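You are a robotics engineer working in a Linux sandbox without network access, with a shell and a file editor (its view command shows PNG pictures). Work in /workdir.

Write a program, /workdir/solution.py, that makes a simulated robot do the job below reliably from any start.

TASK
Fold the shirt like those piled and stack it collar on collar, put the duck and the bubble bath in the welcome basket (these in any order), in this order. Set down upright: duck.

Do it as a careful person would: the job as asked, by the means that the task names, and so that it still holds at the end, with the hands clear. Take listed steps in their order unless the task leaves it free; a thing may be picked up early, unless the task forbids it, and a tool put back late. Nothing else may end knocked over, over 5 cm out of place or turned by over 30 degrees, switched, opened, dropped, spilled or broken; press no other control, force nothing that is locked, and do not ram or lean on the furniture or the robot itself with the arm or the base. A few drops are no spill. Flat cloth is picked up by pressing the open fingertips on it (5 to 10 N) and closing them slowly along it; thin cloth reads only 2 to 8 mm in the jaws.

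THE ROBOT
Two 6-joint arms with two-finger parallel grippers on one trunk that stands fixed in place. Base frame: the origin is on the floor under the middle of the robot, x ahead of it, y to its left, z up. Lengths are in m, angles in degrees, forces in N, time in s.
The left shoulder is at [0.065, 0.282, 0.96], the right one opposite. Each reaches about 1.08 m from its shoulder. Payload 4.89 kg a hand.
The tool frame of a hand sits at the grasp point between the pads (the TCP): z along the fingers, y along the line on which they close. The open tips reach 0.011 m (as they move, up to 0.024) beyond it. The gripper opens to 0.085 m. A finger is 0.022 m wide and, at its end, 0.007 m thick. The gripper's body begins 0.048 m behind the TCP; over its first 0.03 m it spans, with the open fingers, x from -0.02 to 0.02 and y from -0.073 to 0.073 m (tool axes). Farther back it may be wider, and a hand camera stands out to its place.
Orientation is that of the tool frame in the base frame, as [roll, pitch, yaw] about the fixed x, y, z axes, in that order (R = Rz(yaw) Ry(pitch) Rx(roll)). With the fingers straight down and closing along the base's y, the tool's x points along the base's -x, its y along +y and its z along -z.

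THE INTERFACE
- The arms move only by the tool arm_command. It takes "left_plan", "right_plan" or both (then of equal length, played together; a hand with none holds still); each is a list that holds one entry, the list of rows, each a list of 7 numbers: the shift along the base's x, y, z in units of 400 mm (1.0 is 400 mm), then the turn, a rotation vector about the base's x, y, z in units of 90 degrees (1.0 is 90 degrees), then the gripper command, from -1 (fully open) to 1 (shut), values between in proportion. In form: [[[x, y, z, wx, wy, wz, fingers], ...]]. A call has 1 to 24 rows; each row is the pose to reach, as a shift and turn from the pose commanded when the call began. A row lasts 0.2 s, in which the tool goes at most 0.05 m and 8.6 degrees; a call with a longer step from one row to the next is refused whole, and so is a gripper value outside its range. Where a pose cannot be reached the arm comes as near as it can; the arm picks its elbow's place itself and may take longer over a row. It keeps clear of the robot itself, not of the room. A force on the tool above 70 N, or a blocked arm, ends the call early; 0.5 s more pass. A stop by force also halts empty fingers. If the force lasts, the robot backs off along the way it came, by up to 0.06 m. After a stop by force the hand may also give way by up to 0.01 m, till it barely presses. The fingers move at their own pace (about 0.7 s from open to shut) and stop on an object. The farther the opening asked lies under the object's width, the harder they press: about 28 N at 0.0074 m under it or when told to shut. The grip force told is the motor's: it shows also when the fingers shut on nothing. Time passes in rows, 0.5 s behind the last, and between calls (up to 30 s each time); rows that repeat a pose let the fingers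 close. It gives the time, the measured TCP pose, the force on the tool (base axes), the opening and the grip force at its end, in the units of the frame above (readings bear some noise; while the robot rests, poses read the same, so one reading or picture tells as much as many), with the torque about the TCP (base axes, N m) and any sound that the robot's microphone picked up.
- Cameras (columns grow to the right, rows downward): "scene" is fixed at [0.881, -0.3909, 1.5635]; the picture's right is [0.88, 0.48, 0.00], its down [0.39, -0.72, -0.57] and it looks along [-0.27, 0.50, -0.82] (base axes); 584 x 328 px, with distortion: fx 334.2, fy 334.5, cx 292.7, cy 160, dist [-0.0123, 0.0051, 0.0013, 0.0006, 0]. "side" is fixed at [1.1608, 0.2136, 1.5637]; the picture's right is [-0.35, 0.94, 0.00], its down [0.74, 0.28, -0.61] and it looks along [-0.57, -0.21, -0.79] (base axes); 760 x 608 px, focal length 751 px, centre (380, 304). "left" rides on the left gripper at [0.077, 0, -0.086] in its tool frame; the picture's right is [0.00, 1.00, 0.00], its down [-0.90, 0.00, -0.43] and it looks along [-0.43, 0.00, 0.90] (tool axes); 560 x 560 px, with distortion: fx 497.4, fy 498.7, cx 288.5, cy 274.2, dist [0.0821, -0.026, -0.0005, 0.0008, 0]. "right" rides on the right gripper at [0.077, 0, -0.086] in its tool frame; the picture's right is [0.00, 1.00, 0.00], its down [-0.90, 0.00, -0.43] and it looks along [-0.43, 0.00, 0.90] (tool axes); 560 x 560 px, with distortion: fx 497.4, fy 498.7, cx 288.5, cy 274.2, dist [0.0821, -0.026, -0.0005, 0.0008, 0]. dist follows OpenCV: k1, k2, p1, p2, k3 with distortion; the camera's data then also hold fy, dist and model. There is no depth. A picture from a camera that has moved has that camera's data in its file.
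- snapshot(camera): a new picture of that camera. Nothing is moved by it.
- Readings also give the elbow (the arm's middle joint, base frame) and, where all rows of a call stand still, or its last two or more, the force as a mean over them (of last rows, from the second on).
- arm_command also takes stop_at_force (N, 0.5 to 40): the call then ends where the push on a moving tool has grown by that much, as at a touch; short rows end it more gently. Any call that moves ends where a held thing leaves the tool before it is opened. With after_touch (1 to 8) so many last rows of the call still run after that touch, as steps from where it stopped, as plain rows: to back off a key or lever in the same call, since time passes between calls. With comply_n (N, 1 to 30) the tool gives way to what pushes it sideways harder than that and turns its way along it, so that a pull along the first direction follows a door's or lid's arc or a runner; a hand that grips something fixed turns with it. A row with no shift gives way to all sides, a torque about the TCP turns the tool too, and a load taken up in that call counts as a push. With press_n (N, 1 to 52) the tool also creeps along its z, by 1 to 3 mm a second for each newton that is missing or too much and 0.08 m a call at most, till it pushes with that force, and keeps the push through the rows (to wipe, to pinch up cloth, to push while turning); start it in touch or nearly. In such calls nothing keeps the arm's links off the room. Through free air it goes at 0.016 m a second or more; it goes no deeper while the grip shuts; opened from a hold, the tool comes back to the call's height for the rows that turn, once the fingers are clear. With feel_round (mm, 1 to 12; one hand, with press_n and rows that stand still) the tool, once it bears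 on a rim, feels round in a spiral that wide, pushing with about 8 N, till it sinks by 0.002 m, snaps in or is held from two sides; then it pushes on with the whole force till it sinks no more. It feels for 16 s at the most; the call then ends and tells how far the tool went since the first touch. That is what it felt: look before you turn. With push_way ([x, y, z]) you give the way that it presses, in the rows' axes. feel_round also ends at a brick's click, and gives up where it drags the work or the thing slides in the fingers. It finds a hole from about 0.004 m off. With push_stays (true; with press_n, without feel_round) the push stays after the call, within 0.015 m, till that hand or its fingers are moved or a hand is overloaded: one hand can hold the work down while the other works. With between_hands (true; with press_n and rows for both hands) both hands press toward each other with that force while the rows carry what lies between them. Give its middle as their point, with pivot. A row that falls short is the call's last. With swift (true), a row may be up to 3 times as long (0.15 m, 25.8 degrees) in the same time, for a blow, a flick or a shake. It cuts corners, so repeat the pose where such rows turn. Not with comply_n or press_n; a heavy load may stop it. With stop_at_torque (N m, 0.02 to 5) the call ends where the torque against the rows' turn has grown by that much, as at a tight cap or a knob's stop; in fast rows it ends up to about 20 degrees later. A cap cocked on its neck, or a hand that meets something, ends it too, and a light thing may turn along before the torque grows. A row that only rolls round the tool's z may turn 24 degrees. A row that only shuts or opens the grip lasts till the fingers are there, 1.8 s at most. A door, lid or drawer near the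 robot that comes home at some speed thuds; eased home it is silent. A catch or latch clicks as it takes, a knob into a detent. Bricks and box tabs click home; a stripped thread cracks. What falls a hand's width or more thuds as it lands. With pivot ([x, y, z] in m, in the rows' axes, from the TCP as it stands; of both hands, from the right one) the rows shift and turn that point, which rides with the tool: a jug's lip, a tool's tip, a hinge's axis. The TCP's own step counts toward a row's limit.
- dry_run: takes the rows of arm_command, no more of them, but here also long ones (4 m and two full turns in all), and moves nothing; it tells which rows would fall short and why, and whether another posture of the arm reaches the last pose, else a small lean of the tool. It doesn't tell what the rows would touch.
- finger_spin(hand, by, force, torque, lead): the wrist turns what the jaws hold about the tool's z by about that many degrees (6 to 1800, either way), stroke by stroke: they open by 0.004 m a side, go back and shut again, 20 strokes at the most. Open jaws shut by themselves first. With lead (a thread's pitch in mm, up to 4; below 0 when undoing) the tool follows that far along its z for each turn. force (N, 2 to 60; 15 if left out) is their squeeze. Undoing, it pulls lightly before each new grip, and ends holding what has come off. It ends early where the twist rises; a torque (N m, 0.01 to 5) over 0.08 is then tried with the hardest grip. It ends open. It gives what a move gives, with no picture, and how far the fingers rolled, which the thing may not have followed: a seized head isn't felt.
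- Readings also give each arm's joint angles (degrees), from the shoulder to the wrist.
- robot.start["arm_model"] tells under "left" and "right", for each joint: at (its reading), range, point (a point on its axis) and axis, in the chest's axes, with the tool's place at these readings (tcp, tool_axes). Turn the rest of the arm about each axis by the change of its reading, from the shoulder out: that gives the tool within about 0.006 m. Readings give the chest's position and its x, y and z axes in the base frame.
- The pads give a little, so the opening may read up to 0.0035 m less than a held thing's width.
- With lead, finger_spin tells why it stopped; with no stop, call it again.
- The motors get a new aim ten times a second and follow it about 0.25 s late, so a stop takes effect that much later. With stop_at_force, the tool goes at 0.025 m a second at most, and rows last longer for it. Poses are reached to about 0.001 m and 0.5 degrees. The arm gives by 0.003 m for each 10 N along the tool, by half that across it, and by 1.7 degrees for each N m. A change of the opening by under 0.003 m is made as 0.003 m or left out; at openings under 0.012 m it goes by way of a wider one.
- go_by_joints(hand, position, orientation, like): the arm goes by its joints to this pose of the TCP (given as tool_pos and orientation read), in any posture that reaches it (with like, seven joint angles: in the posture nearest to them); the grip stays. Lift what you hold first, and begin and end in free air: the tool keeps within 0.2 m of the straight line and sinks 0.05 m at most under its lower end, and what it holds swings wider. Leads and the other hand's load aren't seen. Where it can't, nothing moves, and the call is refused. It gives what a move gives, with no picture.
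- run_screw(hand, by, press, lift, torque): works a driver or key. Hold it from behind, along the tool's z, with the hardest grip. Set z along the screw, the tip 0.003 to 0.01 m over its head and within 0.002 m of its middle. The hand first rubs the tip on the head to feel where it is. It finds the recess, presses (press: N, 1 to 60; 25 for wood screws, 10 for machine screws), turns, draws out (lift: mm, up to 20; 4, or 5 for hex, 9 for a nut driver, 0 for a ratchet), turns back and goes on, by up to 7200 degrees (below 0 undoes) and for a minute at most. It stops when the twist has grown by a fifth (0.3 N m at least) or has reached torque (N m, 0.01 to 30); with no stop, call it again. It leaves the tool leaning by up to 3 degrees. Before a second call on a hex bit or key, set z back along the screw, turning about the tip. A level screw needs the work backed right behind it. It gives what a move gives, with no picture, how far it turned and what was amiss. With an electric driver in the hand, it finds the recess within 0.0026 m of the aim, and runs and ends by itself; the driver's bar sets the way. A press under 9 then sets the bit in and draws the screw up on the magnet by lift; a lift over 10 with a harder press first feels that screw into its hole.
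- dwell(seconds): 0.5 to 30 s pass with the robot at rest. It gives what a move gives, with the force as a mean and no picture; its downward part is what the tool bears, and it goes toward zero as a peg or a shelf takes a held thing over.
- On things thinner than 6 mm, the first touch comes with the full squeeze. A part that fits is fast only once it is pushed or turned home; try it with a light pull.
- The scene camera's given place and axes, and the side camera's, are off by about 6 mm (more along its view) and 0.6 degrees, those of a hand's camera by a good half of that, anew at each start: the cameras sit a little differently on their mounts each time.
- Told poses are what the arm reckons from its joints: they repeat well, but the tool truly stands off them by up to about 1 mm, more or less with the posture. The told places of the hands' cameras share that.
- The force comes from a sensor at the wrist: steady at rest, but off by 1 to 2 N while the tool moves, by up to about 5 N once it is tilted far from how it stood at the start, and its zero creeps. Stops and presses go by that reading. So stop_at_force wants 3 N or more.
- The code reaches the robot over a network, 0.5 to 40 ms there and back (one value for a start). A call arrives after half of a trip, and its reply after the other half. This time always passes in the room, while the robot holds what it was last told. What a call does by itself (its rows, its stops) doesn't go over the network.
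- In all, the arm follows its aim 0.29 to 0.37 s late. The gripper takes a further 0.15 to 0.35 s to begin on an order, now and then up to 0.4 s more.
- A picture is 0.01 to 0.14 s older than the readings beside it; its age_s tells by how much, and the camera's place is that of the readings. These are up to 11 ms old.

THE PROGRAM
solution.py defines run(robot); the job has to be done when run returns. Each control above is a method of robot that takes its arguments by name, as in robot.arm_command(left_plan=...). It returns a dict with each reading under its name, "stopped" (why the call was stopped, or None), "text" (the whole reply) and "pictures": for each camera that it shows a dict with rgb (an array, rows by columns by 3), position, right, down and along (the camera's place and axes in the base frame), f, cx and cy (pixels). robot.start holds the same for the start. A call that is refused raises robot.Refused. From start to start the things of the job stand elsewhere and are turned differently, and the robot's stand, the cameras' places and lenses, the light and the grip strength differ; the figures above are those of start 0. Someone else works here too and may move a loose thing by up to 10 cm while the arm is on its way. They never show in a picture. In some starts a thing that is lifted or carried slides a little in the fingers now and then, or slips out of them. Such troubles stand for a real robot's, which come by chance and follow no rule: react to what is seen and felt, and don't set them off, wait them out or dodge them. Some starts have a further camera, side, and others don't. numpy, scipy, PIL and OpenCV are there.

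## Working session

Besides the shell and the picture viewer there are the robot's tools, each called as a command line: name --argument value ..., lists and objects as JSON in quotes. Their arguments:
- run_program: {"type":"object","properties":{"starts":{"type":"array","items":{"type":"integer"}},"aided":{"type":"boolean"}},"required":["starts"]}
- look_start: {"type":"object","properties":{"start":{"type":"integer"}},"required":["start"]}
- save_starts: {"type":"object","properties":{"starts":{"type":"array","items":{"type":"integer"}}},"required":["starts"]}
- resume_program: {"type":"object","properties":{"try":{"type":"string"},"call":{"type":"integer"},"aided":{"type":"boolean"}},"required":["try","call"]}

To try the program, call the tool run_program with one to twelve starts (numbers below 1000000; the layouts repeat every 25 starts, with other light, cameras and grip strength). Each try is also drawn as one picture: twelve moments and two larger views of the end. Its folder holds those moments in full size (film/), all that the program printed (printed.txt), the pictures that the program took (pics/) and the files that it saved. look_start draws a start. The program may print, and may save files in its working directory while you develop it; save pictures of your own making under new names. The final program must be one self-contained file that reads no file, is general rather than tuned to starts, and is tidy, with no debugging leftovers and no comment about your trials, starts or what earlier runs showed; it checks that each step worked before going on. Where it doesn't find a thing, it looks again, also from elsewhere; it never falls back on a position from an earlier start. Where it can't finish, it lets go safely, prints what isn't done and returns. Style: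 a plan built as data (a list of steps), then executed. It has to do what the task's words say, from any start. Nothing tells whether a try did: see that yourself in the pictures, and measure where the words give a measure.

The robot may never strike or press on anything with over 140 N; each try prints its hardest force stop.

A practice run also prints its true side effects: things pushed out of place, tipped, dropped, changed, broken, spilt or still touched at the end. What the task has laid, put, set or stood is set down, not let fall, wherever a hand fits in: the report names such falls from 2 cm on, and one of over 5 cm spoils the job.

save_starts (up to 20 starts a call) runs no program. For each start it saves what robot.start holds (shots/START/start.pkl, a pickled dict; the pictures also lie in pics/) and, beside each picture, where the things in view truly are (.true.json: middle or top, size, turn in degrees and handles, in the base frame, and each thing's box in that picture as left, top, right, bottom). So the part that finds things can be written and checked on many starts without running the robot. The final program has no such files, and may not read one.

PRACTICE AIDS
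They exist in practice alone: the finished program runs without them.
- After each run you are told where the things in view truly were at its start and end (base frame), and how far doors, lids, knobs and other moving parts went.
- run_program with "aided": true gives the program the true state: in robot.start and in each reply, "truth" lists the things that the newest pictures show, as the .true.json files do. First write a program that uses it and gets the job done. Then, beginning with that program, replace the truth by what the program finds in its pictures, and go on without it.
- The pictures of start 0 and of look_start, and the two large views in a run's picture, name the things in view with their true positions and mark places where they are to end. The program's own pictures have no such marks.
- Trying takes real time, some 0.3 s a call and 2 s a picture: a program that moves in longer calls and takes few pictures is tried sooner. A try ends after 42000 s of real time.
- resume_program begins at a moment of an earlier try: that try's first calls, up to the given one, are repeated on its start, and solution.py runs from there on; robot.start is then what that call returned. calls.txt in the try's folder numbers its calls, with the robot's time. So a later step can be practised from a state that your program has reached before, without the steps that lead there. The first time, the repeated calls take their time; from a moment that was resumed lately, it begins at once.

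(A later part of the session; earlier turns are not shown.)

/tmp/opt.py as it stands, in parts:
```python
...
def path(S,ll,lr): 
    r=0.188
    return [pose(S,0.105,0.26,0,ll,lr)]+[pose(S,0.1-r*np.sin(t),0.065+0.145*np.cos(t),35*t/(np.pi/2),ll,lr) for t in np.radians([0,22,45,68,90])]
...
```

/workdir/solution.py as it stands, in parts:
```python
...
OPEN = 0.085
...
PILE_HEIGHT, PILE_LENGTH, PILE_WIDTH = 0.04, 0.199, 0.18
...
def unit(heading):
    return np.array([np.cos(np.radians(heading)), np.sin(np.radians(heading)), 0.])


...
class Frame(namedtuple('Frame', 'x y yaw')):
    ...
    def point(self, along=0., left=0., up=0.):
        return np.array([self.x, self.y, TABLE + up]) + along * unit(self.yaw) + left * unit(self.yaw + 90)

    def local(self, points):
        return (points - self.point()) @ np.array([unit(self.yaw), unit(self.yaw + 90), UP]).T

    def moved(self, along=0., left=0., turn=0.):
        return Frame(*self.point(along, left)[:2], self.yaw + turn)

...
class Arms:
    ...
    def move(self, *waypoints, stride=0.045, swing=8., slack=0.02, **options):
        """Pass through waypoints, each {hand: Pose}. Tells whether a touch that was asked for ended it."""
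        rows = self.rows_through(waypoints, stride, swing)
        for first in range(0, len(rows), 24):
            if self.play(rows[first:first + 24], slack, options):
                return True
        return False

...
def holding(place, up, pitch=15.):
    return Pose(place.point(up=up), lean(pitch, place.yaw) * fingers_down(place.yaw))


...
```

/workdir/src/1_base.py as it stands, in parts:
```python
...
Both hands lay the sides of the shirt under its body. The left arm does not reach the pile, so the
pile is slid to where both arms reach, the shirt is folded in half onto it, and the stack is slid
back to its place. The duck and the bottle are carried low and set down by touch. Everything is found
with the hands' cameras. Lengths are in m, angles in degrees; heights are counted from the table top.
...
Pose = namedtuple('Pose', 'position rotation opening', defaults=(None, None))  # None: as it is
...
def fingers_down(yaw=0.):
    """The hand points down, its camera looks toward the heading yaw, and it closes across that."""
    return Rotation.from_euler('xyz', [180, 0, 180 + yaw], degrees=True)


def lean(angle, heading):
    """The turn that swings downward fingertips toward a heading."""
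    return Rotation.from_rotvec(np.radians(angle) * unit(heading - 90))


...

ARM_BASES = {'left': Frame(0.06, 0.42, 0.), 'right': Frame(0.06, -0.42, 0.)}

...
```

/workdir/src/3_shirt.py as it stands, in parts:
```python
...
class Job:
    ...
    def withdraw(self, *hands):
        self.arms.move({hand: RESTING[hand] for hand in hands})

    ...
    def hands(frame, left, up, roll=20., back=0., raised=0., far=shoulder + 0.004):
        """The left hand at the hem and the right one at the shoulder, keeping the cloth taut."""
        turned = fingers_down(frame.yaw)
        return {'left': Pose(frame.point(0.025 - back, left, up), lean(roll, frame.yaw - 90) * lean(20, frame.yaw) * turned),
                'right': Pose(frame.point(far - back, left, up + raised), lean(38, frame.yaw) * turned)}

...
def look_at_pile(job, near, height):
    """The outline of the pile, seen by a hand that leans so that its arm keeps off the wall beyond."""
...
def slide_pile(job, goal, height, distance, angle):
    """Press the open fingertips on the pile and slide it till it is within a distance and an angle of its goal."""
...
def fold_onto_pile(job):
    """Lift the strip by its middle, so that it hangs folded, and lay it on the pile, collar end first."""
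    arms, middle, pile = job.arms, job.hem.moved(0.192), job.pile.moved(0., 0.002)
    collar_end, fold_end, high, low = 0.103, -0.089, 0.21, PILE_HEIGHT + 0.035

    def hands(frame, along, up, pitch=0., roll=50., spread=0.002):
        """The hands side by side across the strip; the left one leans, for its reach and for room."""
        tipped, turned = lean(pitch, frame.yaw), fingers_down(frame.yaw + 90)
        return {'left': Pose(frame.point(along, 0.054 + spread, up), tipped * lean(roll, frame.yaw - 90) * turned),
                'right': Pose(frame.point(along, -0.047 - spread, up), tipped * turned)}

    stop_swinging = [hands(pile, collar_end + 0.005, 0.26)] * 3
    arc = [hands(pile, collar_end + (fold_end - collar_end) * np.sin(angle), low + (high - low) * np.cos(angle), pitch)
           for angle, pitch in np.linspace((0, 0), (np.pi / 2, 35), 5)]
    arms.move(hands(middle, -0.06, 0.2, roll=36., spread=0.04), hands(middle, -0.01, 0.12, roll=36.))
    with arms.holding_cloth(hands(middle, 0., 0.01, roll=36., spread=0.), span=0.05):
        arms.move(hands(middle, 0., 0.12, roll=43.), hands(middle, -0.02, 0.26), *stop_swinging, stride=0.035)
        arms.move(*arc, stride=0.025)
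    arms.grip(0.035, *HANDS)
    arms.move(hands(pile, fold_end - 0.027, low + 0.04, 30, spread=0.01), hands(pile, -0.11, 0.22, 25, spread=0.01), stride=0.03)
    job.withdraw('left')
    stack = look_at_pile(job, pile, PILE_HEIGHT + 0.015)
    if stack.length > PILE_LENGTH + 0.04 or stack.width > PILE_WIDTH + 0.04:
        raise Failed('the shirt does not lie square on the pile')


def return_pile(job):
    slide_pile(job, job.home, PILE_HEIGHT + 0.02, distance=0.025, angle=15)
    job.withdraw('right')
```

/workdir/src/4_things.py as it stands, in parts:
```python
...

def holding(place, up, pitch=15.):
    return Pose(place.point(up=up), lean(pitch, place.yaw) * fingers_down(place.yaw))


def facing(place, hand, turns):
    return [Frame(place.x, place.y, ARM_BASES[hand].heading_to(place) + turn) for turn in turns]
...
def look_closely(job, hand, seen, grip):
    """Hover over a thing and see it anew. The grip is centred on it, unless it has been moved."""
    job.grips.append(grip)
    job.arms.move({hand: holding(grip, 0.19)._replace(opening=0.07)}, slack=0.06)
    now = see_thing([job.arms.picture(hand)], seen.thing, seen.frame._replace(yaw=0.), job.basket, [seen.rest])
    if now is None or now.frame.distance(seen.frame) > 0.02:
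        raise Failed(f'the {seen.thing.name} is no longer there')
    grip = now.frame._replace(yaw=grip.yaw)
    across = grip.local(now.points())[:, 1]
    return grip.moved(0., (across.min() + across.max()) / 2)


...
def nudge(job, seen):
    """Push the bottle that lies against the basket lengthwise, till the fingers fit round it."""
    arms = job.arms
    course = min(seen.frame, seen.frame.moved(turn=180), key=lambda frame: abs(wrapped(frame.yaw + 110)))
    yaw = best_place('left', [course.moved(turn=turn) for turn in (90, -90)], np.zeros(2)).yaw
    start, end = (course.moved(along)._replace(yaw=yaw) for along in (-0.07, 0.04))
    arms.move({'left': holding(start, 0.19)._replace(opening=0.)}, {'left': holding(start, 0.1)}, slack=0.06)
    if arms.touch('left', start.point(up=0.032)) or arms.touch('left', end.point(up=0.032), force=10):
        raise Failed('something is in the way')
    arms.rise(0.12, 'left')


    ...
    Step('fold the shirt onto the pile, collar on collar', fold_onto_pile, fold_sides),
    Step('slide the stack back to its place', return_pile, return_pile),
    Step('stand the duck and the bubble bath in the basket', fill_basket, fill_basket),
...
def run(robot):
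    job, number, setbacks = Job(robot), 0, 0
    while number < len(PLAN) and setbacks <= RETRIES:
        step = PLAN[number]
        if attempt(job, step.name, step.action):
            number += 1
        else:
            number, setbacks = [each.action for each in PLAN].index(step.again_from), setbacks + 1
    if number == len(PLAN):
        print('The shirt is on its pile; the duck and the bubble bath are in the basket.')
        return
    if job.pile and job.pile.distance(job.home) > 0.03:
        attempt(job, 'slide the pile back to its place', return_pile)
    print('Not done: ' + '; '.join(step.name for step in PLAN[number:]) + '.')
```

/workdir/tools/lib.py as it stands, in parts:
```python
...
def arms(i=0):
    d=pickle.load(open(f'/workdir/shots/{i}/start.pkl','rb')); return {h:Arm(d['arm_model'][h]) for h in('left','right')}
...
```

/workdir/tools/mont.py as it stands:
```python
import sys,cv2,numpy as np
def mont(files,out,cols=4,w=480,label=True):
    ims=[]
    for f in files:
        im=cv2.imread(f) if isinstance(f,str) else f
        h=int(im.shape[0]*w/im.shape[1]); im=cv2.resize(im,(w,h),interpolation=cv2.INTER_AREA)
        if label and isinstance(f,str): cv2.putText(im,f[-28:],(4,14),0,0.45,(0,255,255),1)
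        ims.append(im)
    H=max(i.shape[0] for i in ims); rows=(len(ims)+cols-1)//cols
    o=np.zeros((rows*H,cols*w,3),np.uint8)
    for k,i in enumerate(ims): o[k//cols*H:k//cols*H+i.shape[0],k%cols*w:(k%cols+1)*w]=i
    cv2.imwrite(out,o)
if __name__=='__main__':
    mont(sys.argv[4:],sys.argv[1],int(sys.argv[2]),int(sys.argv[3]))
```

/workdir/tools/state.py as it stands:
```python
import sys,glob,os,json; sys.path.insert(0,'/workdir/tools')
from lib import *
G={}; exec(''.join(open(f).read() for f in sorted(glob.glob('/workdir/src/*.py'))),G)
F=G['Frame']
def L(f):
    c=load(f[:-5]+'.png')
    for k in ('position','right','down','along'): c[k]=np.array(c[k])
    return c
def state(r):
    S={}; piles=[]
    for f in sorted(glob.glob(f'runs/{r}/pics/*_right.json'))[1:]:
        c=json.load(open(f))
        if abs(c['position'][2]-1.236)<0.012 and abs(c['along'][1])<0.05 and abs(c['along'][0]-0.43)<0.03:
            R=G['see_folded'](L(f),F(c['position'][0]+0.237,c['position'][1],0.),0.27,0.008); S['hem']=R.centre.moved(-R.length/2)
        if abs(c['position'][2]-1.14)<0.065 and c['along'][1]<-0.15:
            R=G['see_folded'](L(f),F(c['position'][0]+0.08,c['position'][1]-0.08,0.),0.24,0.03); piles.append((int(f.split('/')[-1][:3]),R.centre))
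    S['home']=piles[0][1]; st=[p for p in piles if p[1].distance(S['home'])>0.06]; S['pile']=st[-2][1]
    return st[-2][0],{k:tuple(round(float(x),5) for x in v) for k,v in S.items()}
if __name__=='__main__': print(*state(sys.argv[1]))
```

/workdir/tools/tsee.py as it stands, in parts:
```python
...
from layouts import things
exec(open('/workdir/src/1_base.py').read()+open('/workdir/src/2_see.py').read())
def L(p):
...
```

```bash
cd /workdir && python3 tools/seq2.py 044_start5017 044_start5022 035_start4003 035_start4008 >/dev/null; python3 tools/state.py 044_start5017;  python3 tools/state.py 044_start5022; ls runs/044_start5017/film; cat keyed.txt | head -20
```

```text
111 {'hem': (0.66491, -0.20695, 2.5), 'home': (0.81264, -0.61779, -18.5), 'pile': (0.73485, -0.44189, 30.0)}
112 {'hem': (0.64037, -0.21479, 2.0), 'home': (0.79806, -0.6337, -17.0), 'pile': (0.67729, -0.43805, 21.5)}
00_0s.png
01_18s.png
02_34s.png
03_56s.png
04_78s.png
05_100s.png
06_120s.png
07_152s.png
08_181s.png
09_229s.png
10_270s.png
11_317s.png
{4051: {'only': [0, 2, 3, 4, 5, 6], 'a0': 0.11, 'a1': 0.112}, 4060: {'only': [0, 2, 3, 4, 5, 6], 'a0': 0.12, 'a1': 0.12, 'h1': 0.255}, 4062: {'only': [0, 2, 3, 4, 5, 6], 'a0': 0.11, 'a1': 0.112, 'm': 0.188, 'end': -0.092}, 4065: {'only': [0, 2, 3, 4, 5, 6], 'a0': 0.11, 'a1': 0.112}, 4066: {'only': [0, 2, 3, 4, 5, 6], 'a0': 0.12, 'a1': 0.12, 'h1': 0.255}, 4068: {'only': [0, 2, 3, 4, 5, 6], 'a0': 0.11, 'a1': 0.112, 'm': 0.188, 'end': -0.092}, 4069: {'only': [0, 2, 3, 4, 5, 6], 'a0': 0.11, 'a1': 0.112}, 4070: {'only': [0, 2, 3, 4, 5, 6], 'a0': 0.12, 'a1': 0.12, 'h1': 0.255}, 4073: {'only': [0, 2, 3, 4, 5, 6], 'a0': 0.11, 'a1': 0.112, 'm': 0.188, 'end': -0.092}, 4076: {'only': [0, 2, 3, 4, 5, 6], 'a0': 0.11, 'a1': 0.112}, 4085: {'only': [0, 2, 3, 4, 5, 6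], 'a0': 0.12, 'a1': 0.12, 'h1': 0.255}, 4090: {'only': [0, 2, 3, 4, 5, 6], 'a0': 0.11, 'a1': 0.112, 'm': 0.188, 'end': -0.092}}
```

View /workdir/v/a.png

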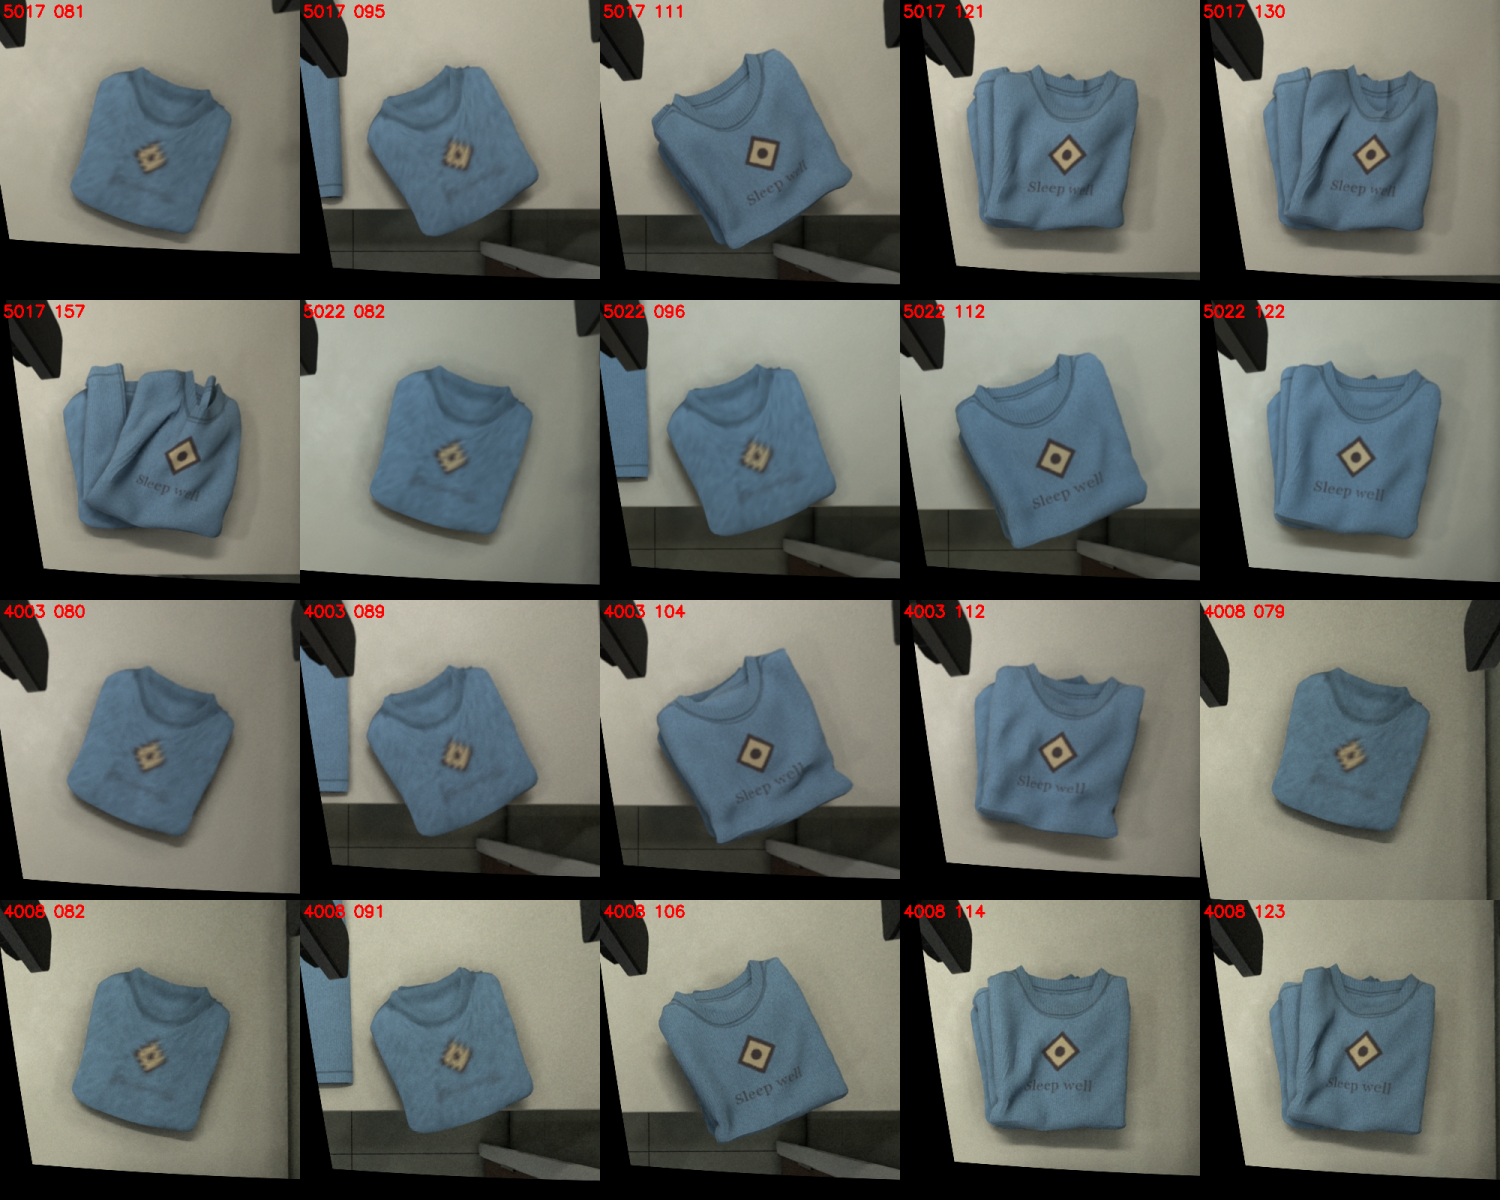

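```bash
cd /workdir && cp -r src q/src_044 && python3 - <<'EOF'
s=open('src/3_shirt.py').read()
old=s[s.index('def return_pile(job):'):]
new='''def push_pile(job, course, depth, distance, turn=0.):
    """Push the foot of the pile with both fingertips, on an arc that sets out along a course through its middle."""
    def hand(part, back=0., up=0.019):
        frame = course.moved(turn=part * turn / 2).moved(part * distance, turn=part * turn / 2)
        return {'right': holding(frame.moved(-depth / 2 - 0.015 - back), up, pitch=30.)._replace(opening=OPEN)}

    job.arms.move(hand(0, 0.03, 0.2), hand(0, 0.03, 0.05))
    job.arms.move(hand(0, 0.025), *map(hand, np.linspace(0, 1, 5)), hand(1, 0.02), hand(1, 0.03, 0.15), stride=0.02, swing=4.)


def return_pile(job):
    """Push the stack from its near side and then from its left, so that the shirt on it is not touched."""
    start, turn = job.pile, job.home.yaw - job.pile.yaw
    ways = np.array([unit(0), unit(turn / 2 - 90)])[:, :2]
    ahead, aside = np.linalg.solve(ways.T, start.local(job.home.point())[:2])
    if ahead > 0.015:
        push_pile(job, start, PILE_LENGTH, ahead)
        job.pile = start.moved(ahead)
    if aside > 0.05:
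        push_pile(job, job.pile.moved(turn=-90), PILE_WIDTH, aside, turn)
        job.pile = job.home
    slide_pile(job, job.home, PILE_HEIGHT + 0.02, distance=0.035, angle=22)
    job.withdraw('right')
'''
open('src/3_shirt.py','w').write(s.replace(old,new))
EOF
cat > keyed.txt <<'EOF'
{5017: dict(only=[6], state={'home': (0.81264, -0.61779, -18.5), 'pile': (0.73485, -0.44189, 30.0)}),
 5022: dict(only=[6], state={'home': (0.79806, -0.6337, -17.0), 'pile': (0.67729, -0.43805, 21.5)})}
EOF
cat src/*.py > solution.py; cat tools/mock.py; grep -n "snapshot" runs/044_start5022/calls.txt | sed -n 20,32p
```

```text
import os,sys,json,glob,io,contextlib; sys.path.insert(0,'/workdir/tools')
from geo import *
from layouts import things
import pickle
def build():
    G={}; exec(''.join(open(f).read() for f in sorted(glob.glob('/workdir/src/*.py'))),G); return G
class Mock:
    class Refused(Exception): pass
    def __init__(s,i,G,pile_yaw=0):
        s.G=G; d=pickle.load(open(f'/workdir/shots/{i}/start.pkl','rb')); s.start={k:v for k,v in d.items() if k!='truth'}
        T=things(i); g=lambda n:[t for k,t in sorted(T.items()) if k[0]==n]; F=G['Frame']
        s.xs,s.ys=g('blue sleep shirt')[0]['centre'][:2]; s.B=F(s.xs+0.005,s.ys+0.4,0)
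        s.th={'duck':F(*g('duck')[0]['centre'][:2],g('duck')[0]['yaw']-90),'bubble bath':F(*g('bubble bath')[0]['centre'][:2],0)}
        s.pile=F(s.xs-0.245+0.17+0.08*(i%3==0),s.ys-0.345,pile_yaw); s.p={h:np.array(d[h+'_tool_pos']) for h in BASE}; s.R={h:Rot.from_euler('xyz',d[h+'_orientation'],degrees=True) for h in BASE}; s.w={h:0.085 for h in BASE}
        s.held=None; s.log={}; s.step=''; s.n=0; s.roll={'duck':0,'bubble bath':0}; s.rows=0
    def note(s,k,v):
        if v<s.log.get(k,(9e9,))[0]: s.log[k]=(v,s.step+':'+str(s.n))
    def snapshot(s,camera): return {'pictures':{camera:None}}
    def arm_command(s,left_plan=None,right_plan=None,**o):
        plans={h:p[0] for h,p in (('left',left_plan),('right',right_plan)) if p}; p0,R0=dict(s.p),dict(s.R); s.n+=1; stop=None; F=s.G['Frame']
        for k in range(len(next(iter(plans.values())))):
            s.rows+=1
            for h in plans:
                r=np.array(plans[h][k]); p=p0[h]+0.4*r[:3]; R=Rot.from_rotvec(r[3:6]*np.pi/2)*R0[h]
                assert np.linalg.norm(p-s.p[h])<=0.05 and (R*s.R[h].inv()).magnitude()<=np.radians(8.6)
                s.p[h],s.R[h],s.w[h]=p,R,(1-r[6])/2*0.085
            C={}
            for h in BASE:
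                m,roll,L=arm(h,s.p[h],s.R[h]); c,nf=cloud(s.p[h],s.R[h],s.w[h]); C[h]=np.vstack([c[::3]]+[a+(b-a)*t for a,b in zip(L,L[1:]) for t in np.linspace(0,1,6)]),len(c[::3])
                if h not in plans: continue
                s.note('reach'+h[0],m); s.note('roll',(175-abs(roll))/1000); s.note('table',c[nf:,2].min()-0.74); s.note('basket',basket_clear(c,np.array(s.B[:2])))
                if h=='right': s.note('wall',min(L[1][1]-0.05,L[0][1]-0.065,c[:,1].min())-(s.ys-0.475))
                for n,f in s.th.items():
                    if n==s.held or np.hypot(*(s.p[h][:2]-f[:2]))<0.015: continue
                    r,H=(0.03,0.054) if n=='duck' else (0.017,0.092); H+=0.007*(f.distance(s.B)<0.1)
                    s.note('thing',np.hypot(np.maximum(np.hypot(*(c[:,:2]-f[:2]).T)-r,0),np.maximum(c[:,2]-0.74-H,0)).min())
            (A,na),(B,nb)=C['left'],C['right']; D=np.linalg.norm(A[:,None]-B[None],axis=-1); D[na:]-=0.05; D[:,nb:]-=0.05; s.note('self',D.min())
            if 'stop_at_force' in o and s.step in('fetch_pile','return_pile') and s.p['right'][2]<0.74+0.052+0.02*(s.step=='return_pile'): stop='as was asked'; break
        if 'press_n' in o and s.step in('fetch_pile','return_pile'):
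            z=s.R['right'].apply([0,0,1]); s.pile=F(*s.p['right'][:2],(lambda y:y)(np.degrees(np.arctan2(z[1],z[0]))+90))
        out={'stopped':stop}
        for h in BASE:
            f=0
            for n,t in s.th.items():
                W=0.045 if n=='duck' else 0.034
                if n=='duck' and (s.held==n and s.along or s.held is None and abs(s.R[h].apply([0,1,0])@s.G['unit'](t.yaw))>0.8): W=0.06
                if h in plans and s.step in('make_room','fill_basket'):
                    if s.held==n and s.w[h]>W:
                        s.held=None; y=s.R[h].apply([0,1,0]); s.th[n]=F(*s.p[h][:2],t.yaw+np.degrees(np.arctan2(y[1],y[0]))-s.y0)
                        if s.R[h].apply([0,0,1])@s.z0<0.1: s.roll[n]=0
                    elif s.held is None and s.w[h]<W and np.hypot(*(s.p[h][:2]-t[:2]))<0.02 and s.p[h][2]<0.82: s.held=n; s.along=W>0.05; y=s.R[h].apply([0,1,0]); s.y0=np.degrees(np.arctan2(y[1],y[0])); s.z0=s.R[h].apply([0,0,1]); s.note('picks',0); s.picks=getattr(s,'picks','')+n[0]+h[0].upper()+'*'*s.along+' '
                    if s.held==n: f=20
            out.update({h+'_tool_pos':s.p[h],h+'_orientation':s.R[h].as_euler('xyz',degrees=True),h+'_width':max(s.w[h],0.004),h+'_gripper_force':f,h+'_ft_force':[0,0,0]})
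        return out
def trial(i,pile_yaw=0,prep=None,only=None):
    G=build(); m=Mock(i,G,pile_yaw); F,Rc=G['Frame'],G['Rectangle']
    if prep: prep(m,G)
    G['P'].update(eval(os.environ.get('V','{}')))
    G['see_shirt']=lambda p,n,pl:G['Shirt'](F(m.xs-0.205,m.ys-0.0065,2),0.4,0.3); G['see_table_edge']=lambda p,h:m.xs-0.245; G['see_basket']=lambda p,n:m.B
    G['see_folded']=lambda p,n,r,h:Rc(n.moved(turn=1.5),0.39,0.172) if r>0.25 else Rc(m.pile,0.195,0.18)
    G['see_patch']=lambda p,t,n,r:m.th[t.name]._replace(yaw=0.)
    G['see_thing']=lambda p,t,n,b,r:G['Sighting'](t,m.th[t.name],t.rests[m.roll[t.name]],0.007*(m.th[t.name].distance(m.B)<0.1))
    job=G['Job'](m); buf=io.StringIO()
    with contextlib.redirect_stdout(buf):
        for name,st,_ in G['PLAN']:
            if only and st.__name__ not in only: continue
            m.step=st.__name__; m.n=0; st(job)
            if m.step=='find_shirt': geo=np.round([job.lane.y-job.hem.y,job.station.y,job.station.yaw],3)
    lim=dict(reachl=0.012,reachr=0.012,roll=0.006,table=0.015,basket=0.01,wall=0.025,thing=0.01,self=float(os.environ.get("SELF",0.03)))
    return '%d (%.3f %.3f) %s %s%s rows %d '%(i,m.xs,m.ys,geo.tolist(),getattr(m,'picks',''),'RETRY' if 'Another' in buf.getvalue() else '',m.rows)+' '.join('%s %.0f@%s'%(k,1000*v,w) for k,(v,w) in m.log.items() if k in lim and v<lim[k])
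if __name__=='__main__':
    from multiprocessing import Pool
    for l in Pool().starmap(trial,[(i,(-25,35)[i%2]) for i in (eval(sys.argv[1]) if len(sys.argv)>1 else range(25))]): print(l)
51:51 61.6 s snapshot
65:65 101.3 s snapshot
67:67 103.7 s snapshot
69:69 104.7 s snapshot
71:71 105.6 s snapshot
78:78 120.4 s snapshot
90:90 155.9 s snapshot
92:92 156.9 s snapshot
99:99 172.1 s snapshot
102:102 176.9 s snapshot
104:104 177.8 s snapshot
106:106 178.8 s snapshot
108:108 180.9 s snapshot
```

resume_program --try "044_start5017" --call 89 --aided true

```text
start 5017: the program ran to its end; ended at 175 s after 9 calls; force stops 0; side effects: none; picture: runs/045_start5017/film.png
truly, at the start (base frame, m): blue sleep shirt middle [0.895, -0.285, 0.742], its own corners (two of the hem, then the upper outer ends) [[0.685, -0.141, 0.742], [0.695, -0.442, 0.743], [1.004, -0.511, 0.743], [0.988, -0.051, 0.743]], the middle of its top edge [1.075, -0.279, 0.742], 100% lying open; duck middle [0.736, 0.181, 0.767], turned -145.0 degrees; welcome basket top [0.9, 0.115, 0.747], turned 0.0 degrees; bubble bath middle [0.796, -0.027, 0.786], turned -100.0 degrees; welcome basket middle [0.9, 0.115, 0.775], turned 0.0 degrees
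truly, at the end (base frame, m): blue sleep shirt middle [0.788, -0.61, 0.794], its own corners (two of the hem, then the upper outer ends) [[0.906, -0.586, 0.798], [0.86, -0.685, 0.786], [0.829, -0.619, 0.787], [0.809, -0.655, 0.804]], the middle of its top edge [0.877, -0.644, 0.789], 28% lying open; duck middle [0.736, 0.181, 0.767], turned -145.0 degrees; welcome basket top [0.9, 0.115, 0.747], turned 0.0 degrees; bubble bath middle [0.723, 0.054, 0.786], turned -129.0 degrees
The shirt is on its pile; the duck and the bubble bath are in the basket.
```

```bash
cd /workdir && cat runs/045_start5017/log.jsonl | cut -c1-420; python3 - <<'EOF'
import sys,glob; sys.path.insert(0,'tools')
import cv2
from mont import mont
fs=sorted(glob.glob('runs/045_start5017/dev_*.png'))+sorted(glob.glob('runs/045_start5017/film/*.png'))[-5:]
mont([cv2.imread(f) for f in fs],'v/a.png',3,400)
EOF
```

```text
{"tag": "P", "v": {"only": [6], "state": {"home": [0.81264, -0.61779, -18.5], "pile": [0.73485, -0.44189, 30.0]}}}
{"tag": "c", "t": 154.5, "n": 11, "o": [], "st": null, "r": [0.6091, -0.5133, 0.7901, -0.9, -0.3, -0.8, 0.0853]}
{"tag": "c", "t": 158.3, "n": 16, "o": [], "st": null, "r": [0.6657, -0.4814, 0.8903, -0.7, -0.6, -2.0, 0.0853]}
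{"tag": "c", "t": 162.2, "n": 16, "o": [], "st": null, "r": [0.7239, -0.2916, 0.7895, -1.6, -0.9, 0.7, 0.0853]}
{"tag": "c", "t": 167.6, "n": 24, "o": [], "st": null, "r": [0.8529, -0.495, 0.8155, -1.0, 0.7, 0.9, 0.0853]}
{"tag": "c", "t": 169.1, "n": 4, "o": [], "st": null, "r": [0.8552, -0.4897, 0.8897, -1.1, 0.4, 0.8, 0.0853]}
{"tag": "c", "t": 172.5, "n": 14, "o": [], "st": null, "r": [0.7966, -0.5624, 1.0476, -0.1, 1.2, 0.3, 0.0853]}
{"tag": "stack", "seen": [0.7994373706683655, -0.6068317988441659, -21.0, 0.196158208841146, 0.18178735462835366], "slabs": [[0.799, -0.603, -20.0], [0.793, -0.605, -20.0]], "shirt": [{"name": "blue sleep shirt", "centre": [0.788, -0.61, 0.794], "corners": [[0.741, -0.504, 0.803], [0.687, -0.662, 0.803], [0.851, -0.715, 0.802], [0.908, -0.563, 0.799]], "top_z": 0.814, "own_corners": [[0.906, -0.586, 0.798], [0.86, -0
{"tag": "c", "t": 175.3, "n": 10, "o": [], "st": null, "r": [0.499, -0.2492, 1.0795, -0.2, 0.9, 0.2, 0.0853]}
```

View /workdir/v/a.png

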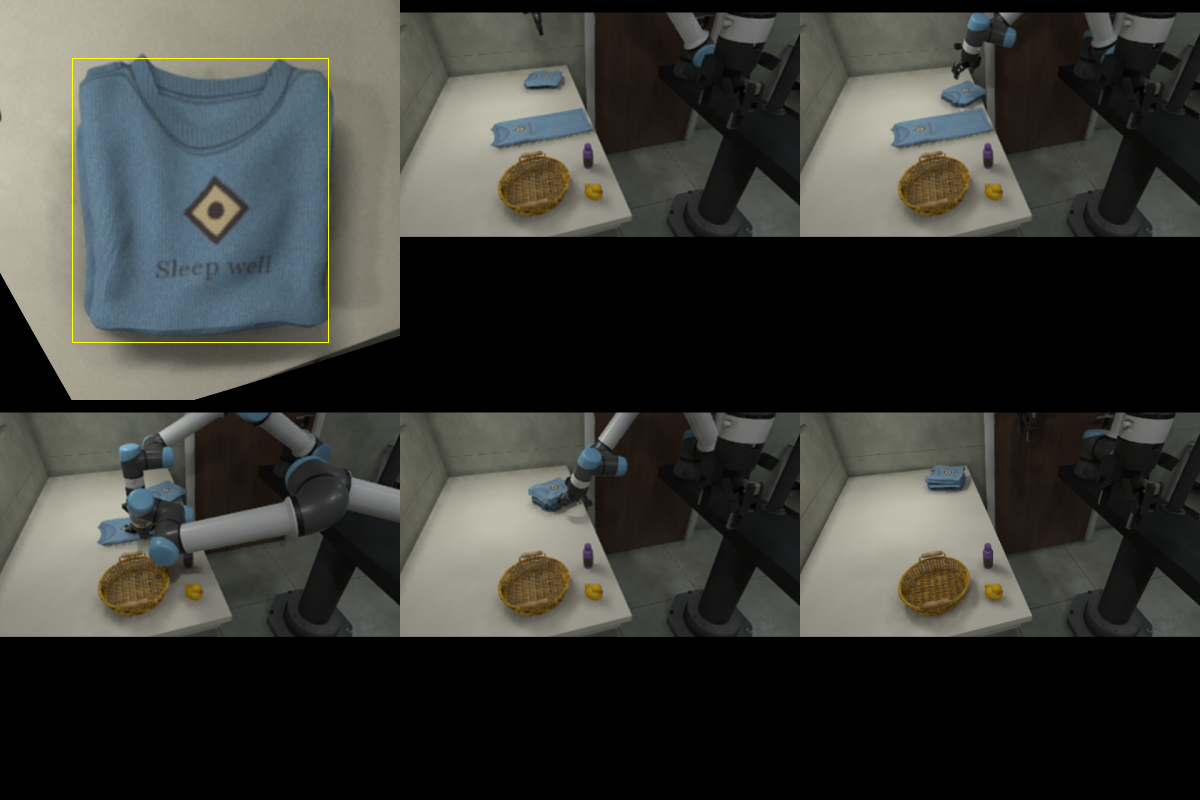

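```bash
cd /workdir && sed -i 's|-depth / 2 - 0.015 - back|-depth / 2 - 0.003 - back|; s|hand(0, 0.03, 0.2), hand(0, 0.03, 0.05)|hand(0, 0.045, 0.2), hand(0, 0.045, 0.05)|; s|hand(0, 0.025), \*map|hand(0, 0.04), *map|; s|hand(1, 0.02), hand(1, 0.03, 0.15)|hand(1, 0.03), hand(1, 0.04, 0.15)|' src/3_shirt.py && cat src/*.py > solution.py
python3 - <<'EOF'
s=open('/workdir/tools/mock.py').read()
s=s.replace("m.step=st.__name__; m.n=0; st(job)","m.step=st.__name__; m.n=0\n            if m.step=='return_pile': m.pile=job.home\n            st(job)")
s=s.replace("(-25,35)[i%2]","(-25,35)[(i+int(os.environ.get('ODD',0)))%2]")
open('/workdir/tools/mock.py','w').write(s)
EOF
SELF=0.02 OMP_NUM_THREADS=1 python3 tools/mock.py; ODD=1 SELF=0.02 OMP_NUM_THREADS=1 python3 tools/mock.py | grep return
```

```text
0 (0.845 -0.185) [0.045, -0.353, 12.617] dL dL bL  rows 772 reachr 1@return_pile:6
1 (0.895 -0.335) [0.113, -0.455, 33.0] dL bL  rows 694 
2 (0.895 -0.335) [0.113, -0.455, 33.0] bL bL dL  rows 826 thing 5@fill_basket:30
3 (0.895 -0.235) [0.053, -0.411, 27.226] bL dL bL  rows 785 reachr -2@find_pile:2
4 (0.845 -0.185) [0.045, -0.353, 12.617] bL bL dL  rows 791 thing 5@fill_basket:30
5 (0.895 -0.235) [0.053, -0.411, 27.226] dL dL bL  rows 741 
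6 (0.895 -0.285) [0.083, -0.434, 30.399] dL dL bL  rows 813 reachr -38@return_pile:6
7 (0.845 -0.135) [0.045, -0.299, 10.0] dL dL bL  rows 760 
8 (0.845 -0.235) [0.053, -0.403, 19.295] bL dL bL  rows 763 
9 (0.895 -0.235) [0.053, -0.411, 27.226] bR dL bL  rows 805 reachr -2@find_pile:2
10 (0.845 -0.285) [0.083, -0.427, 22.468] dL bL  rows 712 
11 (0.895 -0.285) [0.083, -0.434, 30.399] dL dL bL  rows 762 
12 (0.845 -0.185) [0.045, -0.353, 12.617] bL dL  rows 696 thing 5@fill_basket:30 reachr 1@return_pile:6
13 (0.895 -0.335) [0.113, -0.455, 33.0] bL dL bL  rows 772 
14 (0.845 -0.185) [0.045, -0.353, 12.617] bL dL bL  rows 765 
15 (0.895 -0.185) [0.045, -0.363, 20.548] bL dL  rows 693 basket 5@fill_basket:26 thing 5@fill_basket:30 reachr -1@find_pile:2
16 (0.895 -0.135) [0.045, -0.303, 12.617] dL bL  rows 681 reachr 8@fold_sides:8
17 (0.895 -0.285) [0.083, -0.434, 30.399] bL dL bL  rows 745 
18 (0.845 -0.185) [0.045, -0.353, 12.617] dL bL  rows 693 reachr 1@return_pile:6
19 (0.845 -0.185) [0.045, -0.353, 12.617] dL bL  rows 675 
20 (0.845 -0.335) [0.113, -0.45, 25.64] dL bL  rows 725 
21 (0.895 -0.285) [0.083, -0.434, 30.399] dR dL bL  rows 832 reachr -4@return_pile:6
22 (0.845 -0.285) [0.083, -0.427, 22.468] bR dL bL  rows 814 
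23 (0.895 -0.285) [0.083, -0.434, 30.399] dL bL  rows 666 
24 (0.895 -0.285) [0.083, -0.434, 30.399] bR dL bL  rows 832 reachr -38@return_pile:6
3 (0.895 -0.235) [0.053, -0.411, 27.226] bL dL bL  rows 799 reachr -42@return_pile:6
9 (0.895 -0.235) [0.053, -0.411, 27.226] bR dL bL  rows 818 reachr -42@return_pile:6
15 (0.895 -0.185) [0.045, -0.363, 20.548] bL dL  rows 699 basket 5@fill_basket:26 thing 5@fill_basket:30 reachr -48@return_pile:6
21 (0.895 -0.285) [0.083, -0.434, 30.399] dR dL bL  rows 842 reachr -38@return_pile:6
```

resume_program --try "044_start5022" --call 90 --aided true

```text
start 5022: the program ran to its end; ended at 181 s after 9 calls; force stops 0; side effects: none; picture: runs/046_start5022/film.png
truly, at the start (base frame, m): blue sleep shirt middle [0.845, -0.285, 0.742], its own corners (two of the hem, then the upper outer ends) [[0.635, -0.141, 0.742], [0.645, -0.442, 0.743], [0.954, -0.511, 0.743], [0.938, -0.051, 0.743]], the middle of its top edge [1.025, -0.279, 0.742], 100% lying open; duck middle [0.657, 0.184, 0.767], turned -145.0 degrees; welcome basket top [0.85, 0.115, 0.747], turned 0.0 degrees; bubble bath middle [0.799, -0.059, 0.786], turned 124.0 degrees; welcome basket middle [0.85, 0.115, 0.775], turned 0.0 degrees
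truly, at the end (base frame, m): blue sleep shirt middle [0.784, -0.635, 0.795], its own corners (two of the hem, then the upper outer ends) [[0.896, -0.634, 0.789], [0.857, -0.698, 0.787], [0.821, -0.634, 0.795], [0.799, -0.69, 0.807]], the middle of its top edge [0.872, -0.667, 0.793], 27% lying open; duck middle [0.657, 0.184, 0.767], turned -145.0 degrees; welcome basket top [0.85, 0.115, 0.747], turned 0.0 degrees; bubble bath middle [0.671, 0.049, 0.786], turned 161.0 degrees
The shirt is on its pile; the duck and the bubble bath are in the basket.
```

```bash
cd /workdir && grep stack runs/046_start5022/log.jsonl | cut -c1-220; python3 - <<'EOF'
s=open('src/3_shirt.py').read()
old=s[s.index('def push_pile(job'):]
new='''def push_pile(job, course, depth, distance, turn=0.):
    """Push the foot of the pile with both fingertips, on an arc that sets out along a course through its middle."""
    def hand(part, back=0., up=0.019):
        frame = course.moved(turn=part * turn / 2).moved(part * distance, turn=part * turn / 2)
        return {'right': holding(frame.moved(-depth / 2 - back), up, pitch=25.)._replace(opening=OPEN)}

    job.arms.move(hand(0, 0.05, 0.2), hand(0, 0.05, 0.06))
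    job.arms.move(hand(0, 0.045), *map(hand, np.linspace(0, 1, 5)), hand(1, 0.035), hand(1, 0.045, 0.15),
                  stride=0.02, swing=4., slack=0.06)


def return_pile(job):
    """Push the stack from its near side and then from its left, so that the shirt on it is left alone."""
    start = look_at_pile(job, job.pile, PILE_HEIGHT + 0.01).centre
    turn = job.home.yaw - start.yaw
    ahead, aside = np.linalg.solve(np.transpose([unit(0), unit(turn / 2 - 90)])[:2], start.local(job.home.point())[:2])
    if ahead > 0.015:
        push_pile(job, start, PILE_LENGTH, ahead)
        job.pile = start = start.moved(ahead)
    if aside > 0.05:
        push_pile(job, start.moved(turn=-90), PILE_WIDTH, aside, turn)
        job.pile = job.home
    slide_pile(job, job.home, PILE_HEIGHT + 0.02, distance=0.035, angle=20)
    job.withdraw('right')
'''
open('src/3_shirt.py','w').write(s.replace(old,new))
m=open('tools/mock.py').read()
m=m.replace("if m.step=='return_pile': m.pile=job.home\n","if m.step=='return_pile':\n                _sp=G['slide_pile']\n                def sp(*a,**k): m.pile=job.home; _sp(*a,**k)\n                G['slide_pile']=sp\n")
open('tools/mock.py','w').write(m)
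EOF
SELF=0.02 OMP_NUM_THREADS=1 python3 tools/mock.py | grep return; ODD=1 SELF=0.02 OMP_NUM_THREADS=1 python3 tools/mock.py | grep return; cp runs/046_start5022/dev_stack0.png v/a.png
```

```text
{"tag": "stack", "seen": [0.79767965976542, -0.639137087891992, -20.0, 0.1985264263234657, 0.1837959239849459], "slabs": [[0.796, -0.633, -18.0], [0.793, -0.638, -19.0]], "shirt": [{"name": "blue sleep shirt", "centre": 
0 (0.845 -0.185) [0.045, -0.353, 12.617] dL dL bL  rows 775 reachr 10@return_pile:7
6 (0.895 -0.285) [0.083, -0.434, 30.399] dL dL bL  rows 818 reachr -32@return_pile:7
12 (0.845 -0.185) [0.045, -0.353, 12.617] bL dL  rows 699 thing 5@fill_basket:30 reachr 10@return_pile:7
18 (0.845 -0.185) [0.045, -0.353, 12.617] dL bL  rows 695 reachr 10@return_pile:7
24 (0.895 -0.285) [0.083, -0.434, 30.399] bR dL bL  rows 837 reachr -32@return_pile:7
3 (0.895 -0.235) [0.053, -0.411, 27.226] bL dL bL  rows 802 reachr -34@return_pile:7
9 (0.895 -0.235) [0.053, -0.411, 27.226] bR dL bL  rows 822 reachr -34@return_pile:7
15 (0.895 -0.185) [0.045, -0.363, 20.548] bL dL  rows 704 basket 5@fill_basket:26 thing 5@fill_basket:30 reachr -39@return_pile:7
21 (0.895 -0.285) [0.083, -0.434, 30.399] dR dL bL  rows 846 reachr -32@return_pile:7
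```

View /workdir/v/a.png

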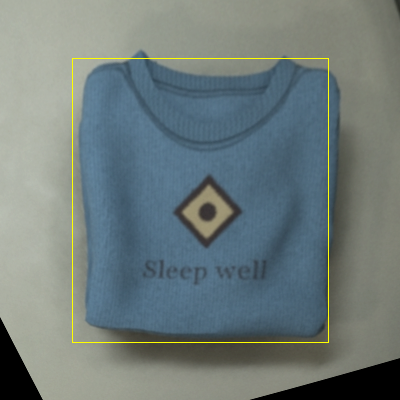

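```bash
cd /workdir && sed -i 's|hand(1, 0.035), hand(1, 0.045, 0.15)|hand(1, 0.03), hand(1, 0.03, 0.1)|' src/3_shirt.py; SELF=0.02 OMP_NUM_THREADS=1 python3 tools/mock.py | grep return; ODD=1 SELF=0.02 OMP_NUM_THREADS=1 python3 tools/mock.py | grep return; python3 - <<'EOF'
import subprocess,re
EOF
python3 - <<'EOF'
import sys,glob; sys.path.insert(0,'/workdir/tools')
from state import *
seen={}
for r in sorted(glob.glob('runs/035*')+glob.glob('runs/044*')):
    k,S=state(r[5:]); print(int(r.split('start')[1])%25, S['home'], end=' | ')
EOF
```

```text
6 (0.895 -0.285) [0.083, -0.434, 30.399] dL dL bL  rows 814 reachr -17@return_pile:7
24 (0.895 -0.285) [0.083, -0.434, 30.399] bR dL bL  rows 833 reachr -17@return_pile:7
3 (0.895 -0.235) [0.053, -0.411, 27.226] bL dL bL  rows 798 reachr -18@return_pile:7
9 (0.895 -0.235) [0.053, -0.411, 27.226] bR dL bL  rows 818 reachr -18@return_pile:7
15 (0.895 -0.185) [0.045, -0.363, 20.548] bL dL  rows 700 basket 5@fill_basket:26 thing 5@fill_basket:30 reachr -23@return_pile:7
21 (0.895 -0.285) [0.083, -0.434, 30.399] dR dL bL  rows 842 reachr -17@return_pile:7
0 (0.75365, -0.5022, 4.0) | 1 (0.788, -0.65632, 8.0) | 2 (0.8107, -0.68174, -10.5) | 3 (0.8582, -0.57912, -23.0) | 4 (0.8421, -0.5358, 0.0) | 5 (0.86249, -0.60452, 20.5) | 6 (0.8211, -0.6193, 0.0) | 7 (0.81147, -0.49973, 19.0) | 8 (0.8391, -0.59635, -16.5) | 9 (0.82072, -0.56795, 29.5) | 11 (0.78379, -0.63593, 6.5) | 13 (0.79962, -0.65995, -6.0) | 12 (0.78924, -0.53624, -11.0) | 14 (0.76476, -0.53495, 18.0) | 15 (0.8303, -0.5423, 0.0) | 16 (0.83414, -0.48155, 29.5) | 17 (0.81264, -0.61779, -18.5) | 18 (0.7671, -0.5149, 0.0) | 19 (0.7615, -0.50839, 1.5) | 20 (0.7634, -0.6832, 0.0) | 21 (0.90278, -0.63434, 3.5) | 22 (0.79806, -0.6337, -17.0) | 23 (0.86226, -0.64078, -18.0) | 24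 (0.81346, -0.61297, 3.0) | 
```

```bash
cd /workdir && python3 - <<'EOF'
b=open('src/1_base.py').read(); t=open('src/4_things.py').read(); s=open('src/3_shirt.py').read()
h='''def holding(place, up, pitch=15.):
    return Pose(place.point(up=up), lean(pitch, place.yaw) * fingers_down(place.yaw))


'''
assert h in t
t=t.replace(h,'')
b=b.replace("ARM_BASES = {",'''def hand_at(place, up, pitch=15., opening=None):
    """The hand over a place, its fingertips swung toward the heading of that place."""
    return Pose(place.point(up=up), lean(pitch, place.yaw) * fingers_down(place.yaw), opening)


ARM_BASES = {''')
t=t.replace("holding(grip, 0.19)._replace(opening=0.07)","holding(grip, 0.19, opening=0.07)").replace("holding(start, 0.19)._replace(opening=0.)","holding(start, 0.19, opening=0.)").replace("holding(","hand_at(")
s=s.replace("holding(frame.moved(-depth / 2 - back), up, pitch=25.)._replace(opening=OPEN)","hand_at(frame.moved(-depth / 2 - back), up, pitch=25., opening=OPEN)")
b=b.replace('''pile is slid to where both arms reach, the shirt is folded in half onto it, and the stack is slid
back to its place.''','''pile is slid to where both arms reach, the shirt is folded in half onto it, and the stack is pushed
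back to its place.''')
t=t.replace("'slide the stack back to its place'","'push the stack back to its place'").replace("'slide the pile back to its place'","'push the pile back to its place'")
s=s.replace('''    arms.move(hands(pile, fold_end - 0.027, low + 0.04, 30, spread=0.01), hands(pile, -0.11, 0.22, 25, spread=0.01), stride=0.03)
''','''    arms.move(hands(pile, fold_end - 0.027, low + 0.04, 30, spread=0.01), hands(pile, -0.11, 0.22, 25, spread=0.01),
              stride=0.03)
''')
open('src/1_base.py','w').write(b); open('src/4_things.py','w').write(t); open('src/3_shirt.py','w').write(s)
d=open('src/9_dev.py').read(); open('src/9_dev.py','w').write(d.replace('holding(','hand_at('))
EOF
grep -n "holding(" src/*.py tools/*.py; awk 'length>125{print FILENAME": "FNR": "length}' src/[1-8]*.py; cat src/[1-8]*.py > solution.py; python3 -m pyflakes solution.py 2>&1 | head; SELF=0.02 OMP_NUM_THREADS=1 python3 tools/mock.py "range(4)"
```

```text
src/2_see.py: 159: 131
python3.13: No module named pyflakes
0 (0.845 -0.185) [0.045, -0.353, 12.617] dL dL bL  rows 771 
1 (0.895 -0.335) [0.113, -0.455, 33.0] dL bL  rows 693 
2 (0.895 -0.335) [0.113, -0.455, 33.0] bL bL dL  rows 826 thing 5@fill_basket:30
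3 (0.895 -0.235) [0.053, -0.411, 27.226] bL dL bL  rows 785 reachr -2@find_pile:2
```

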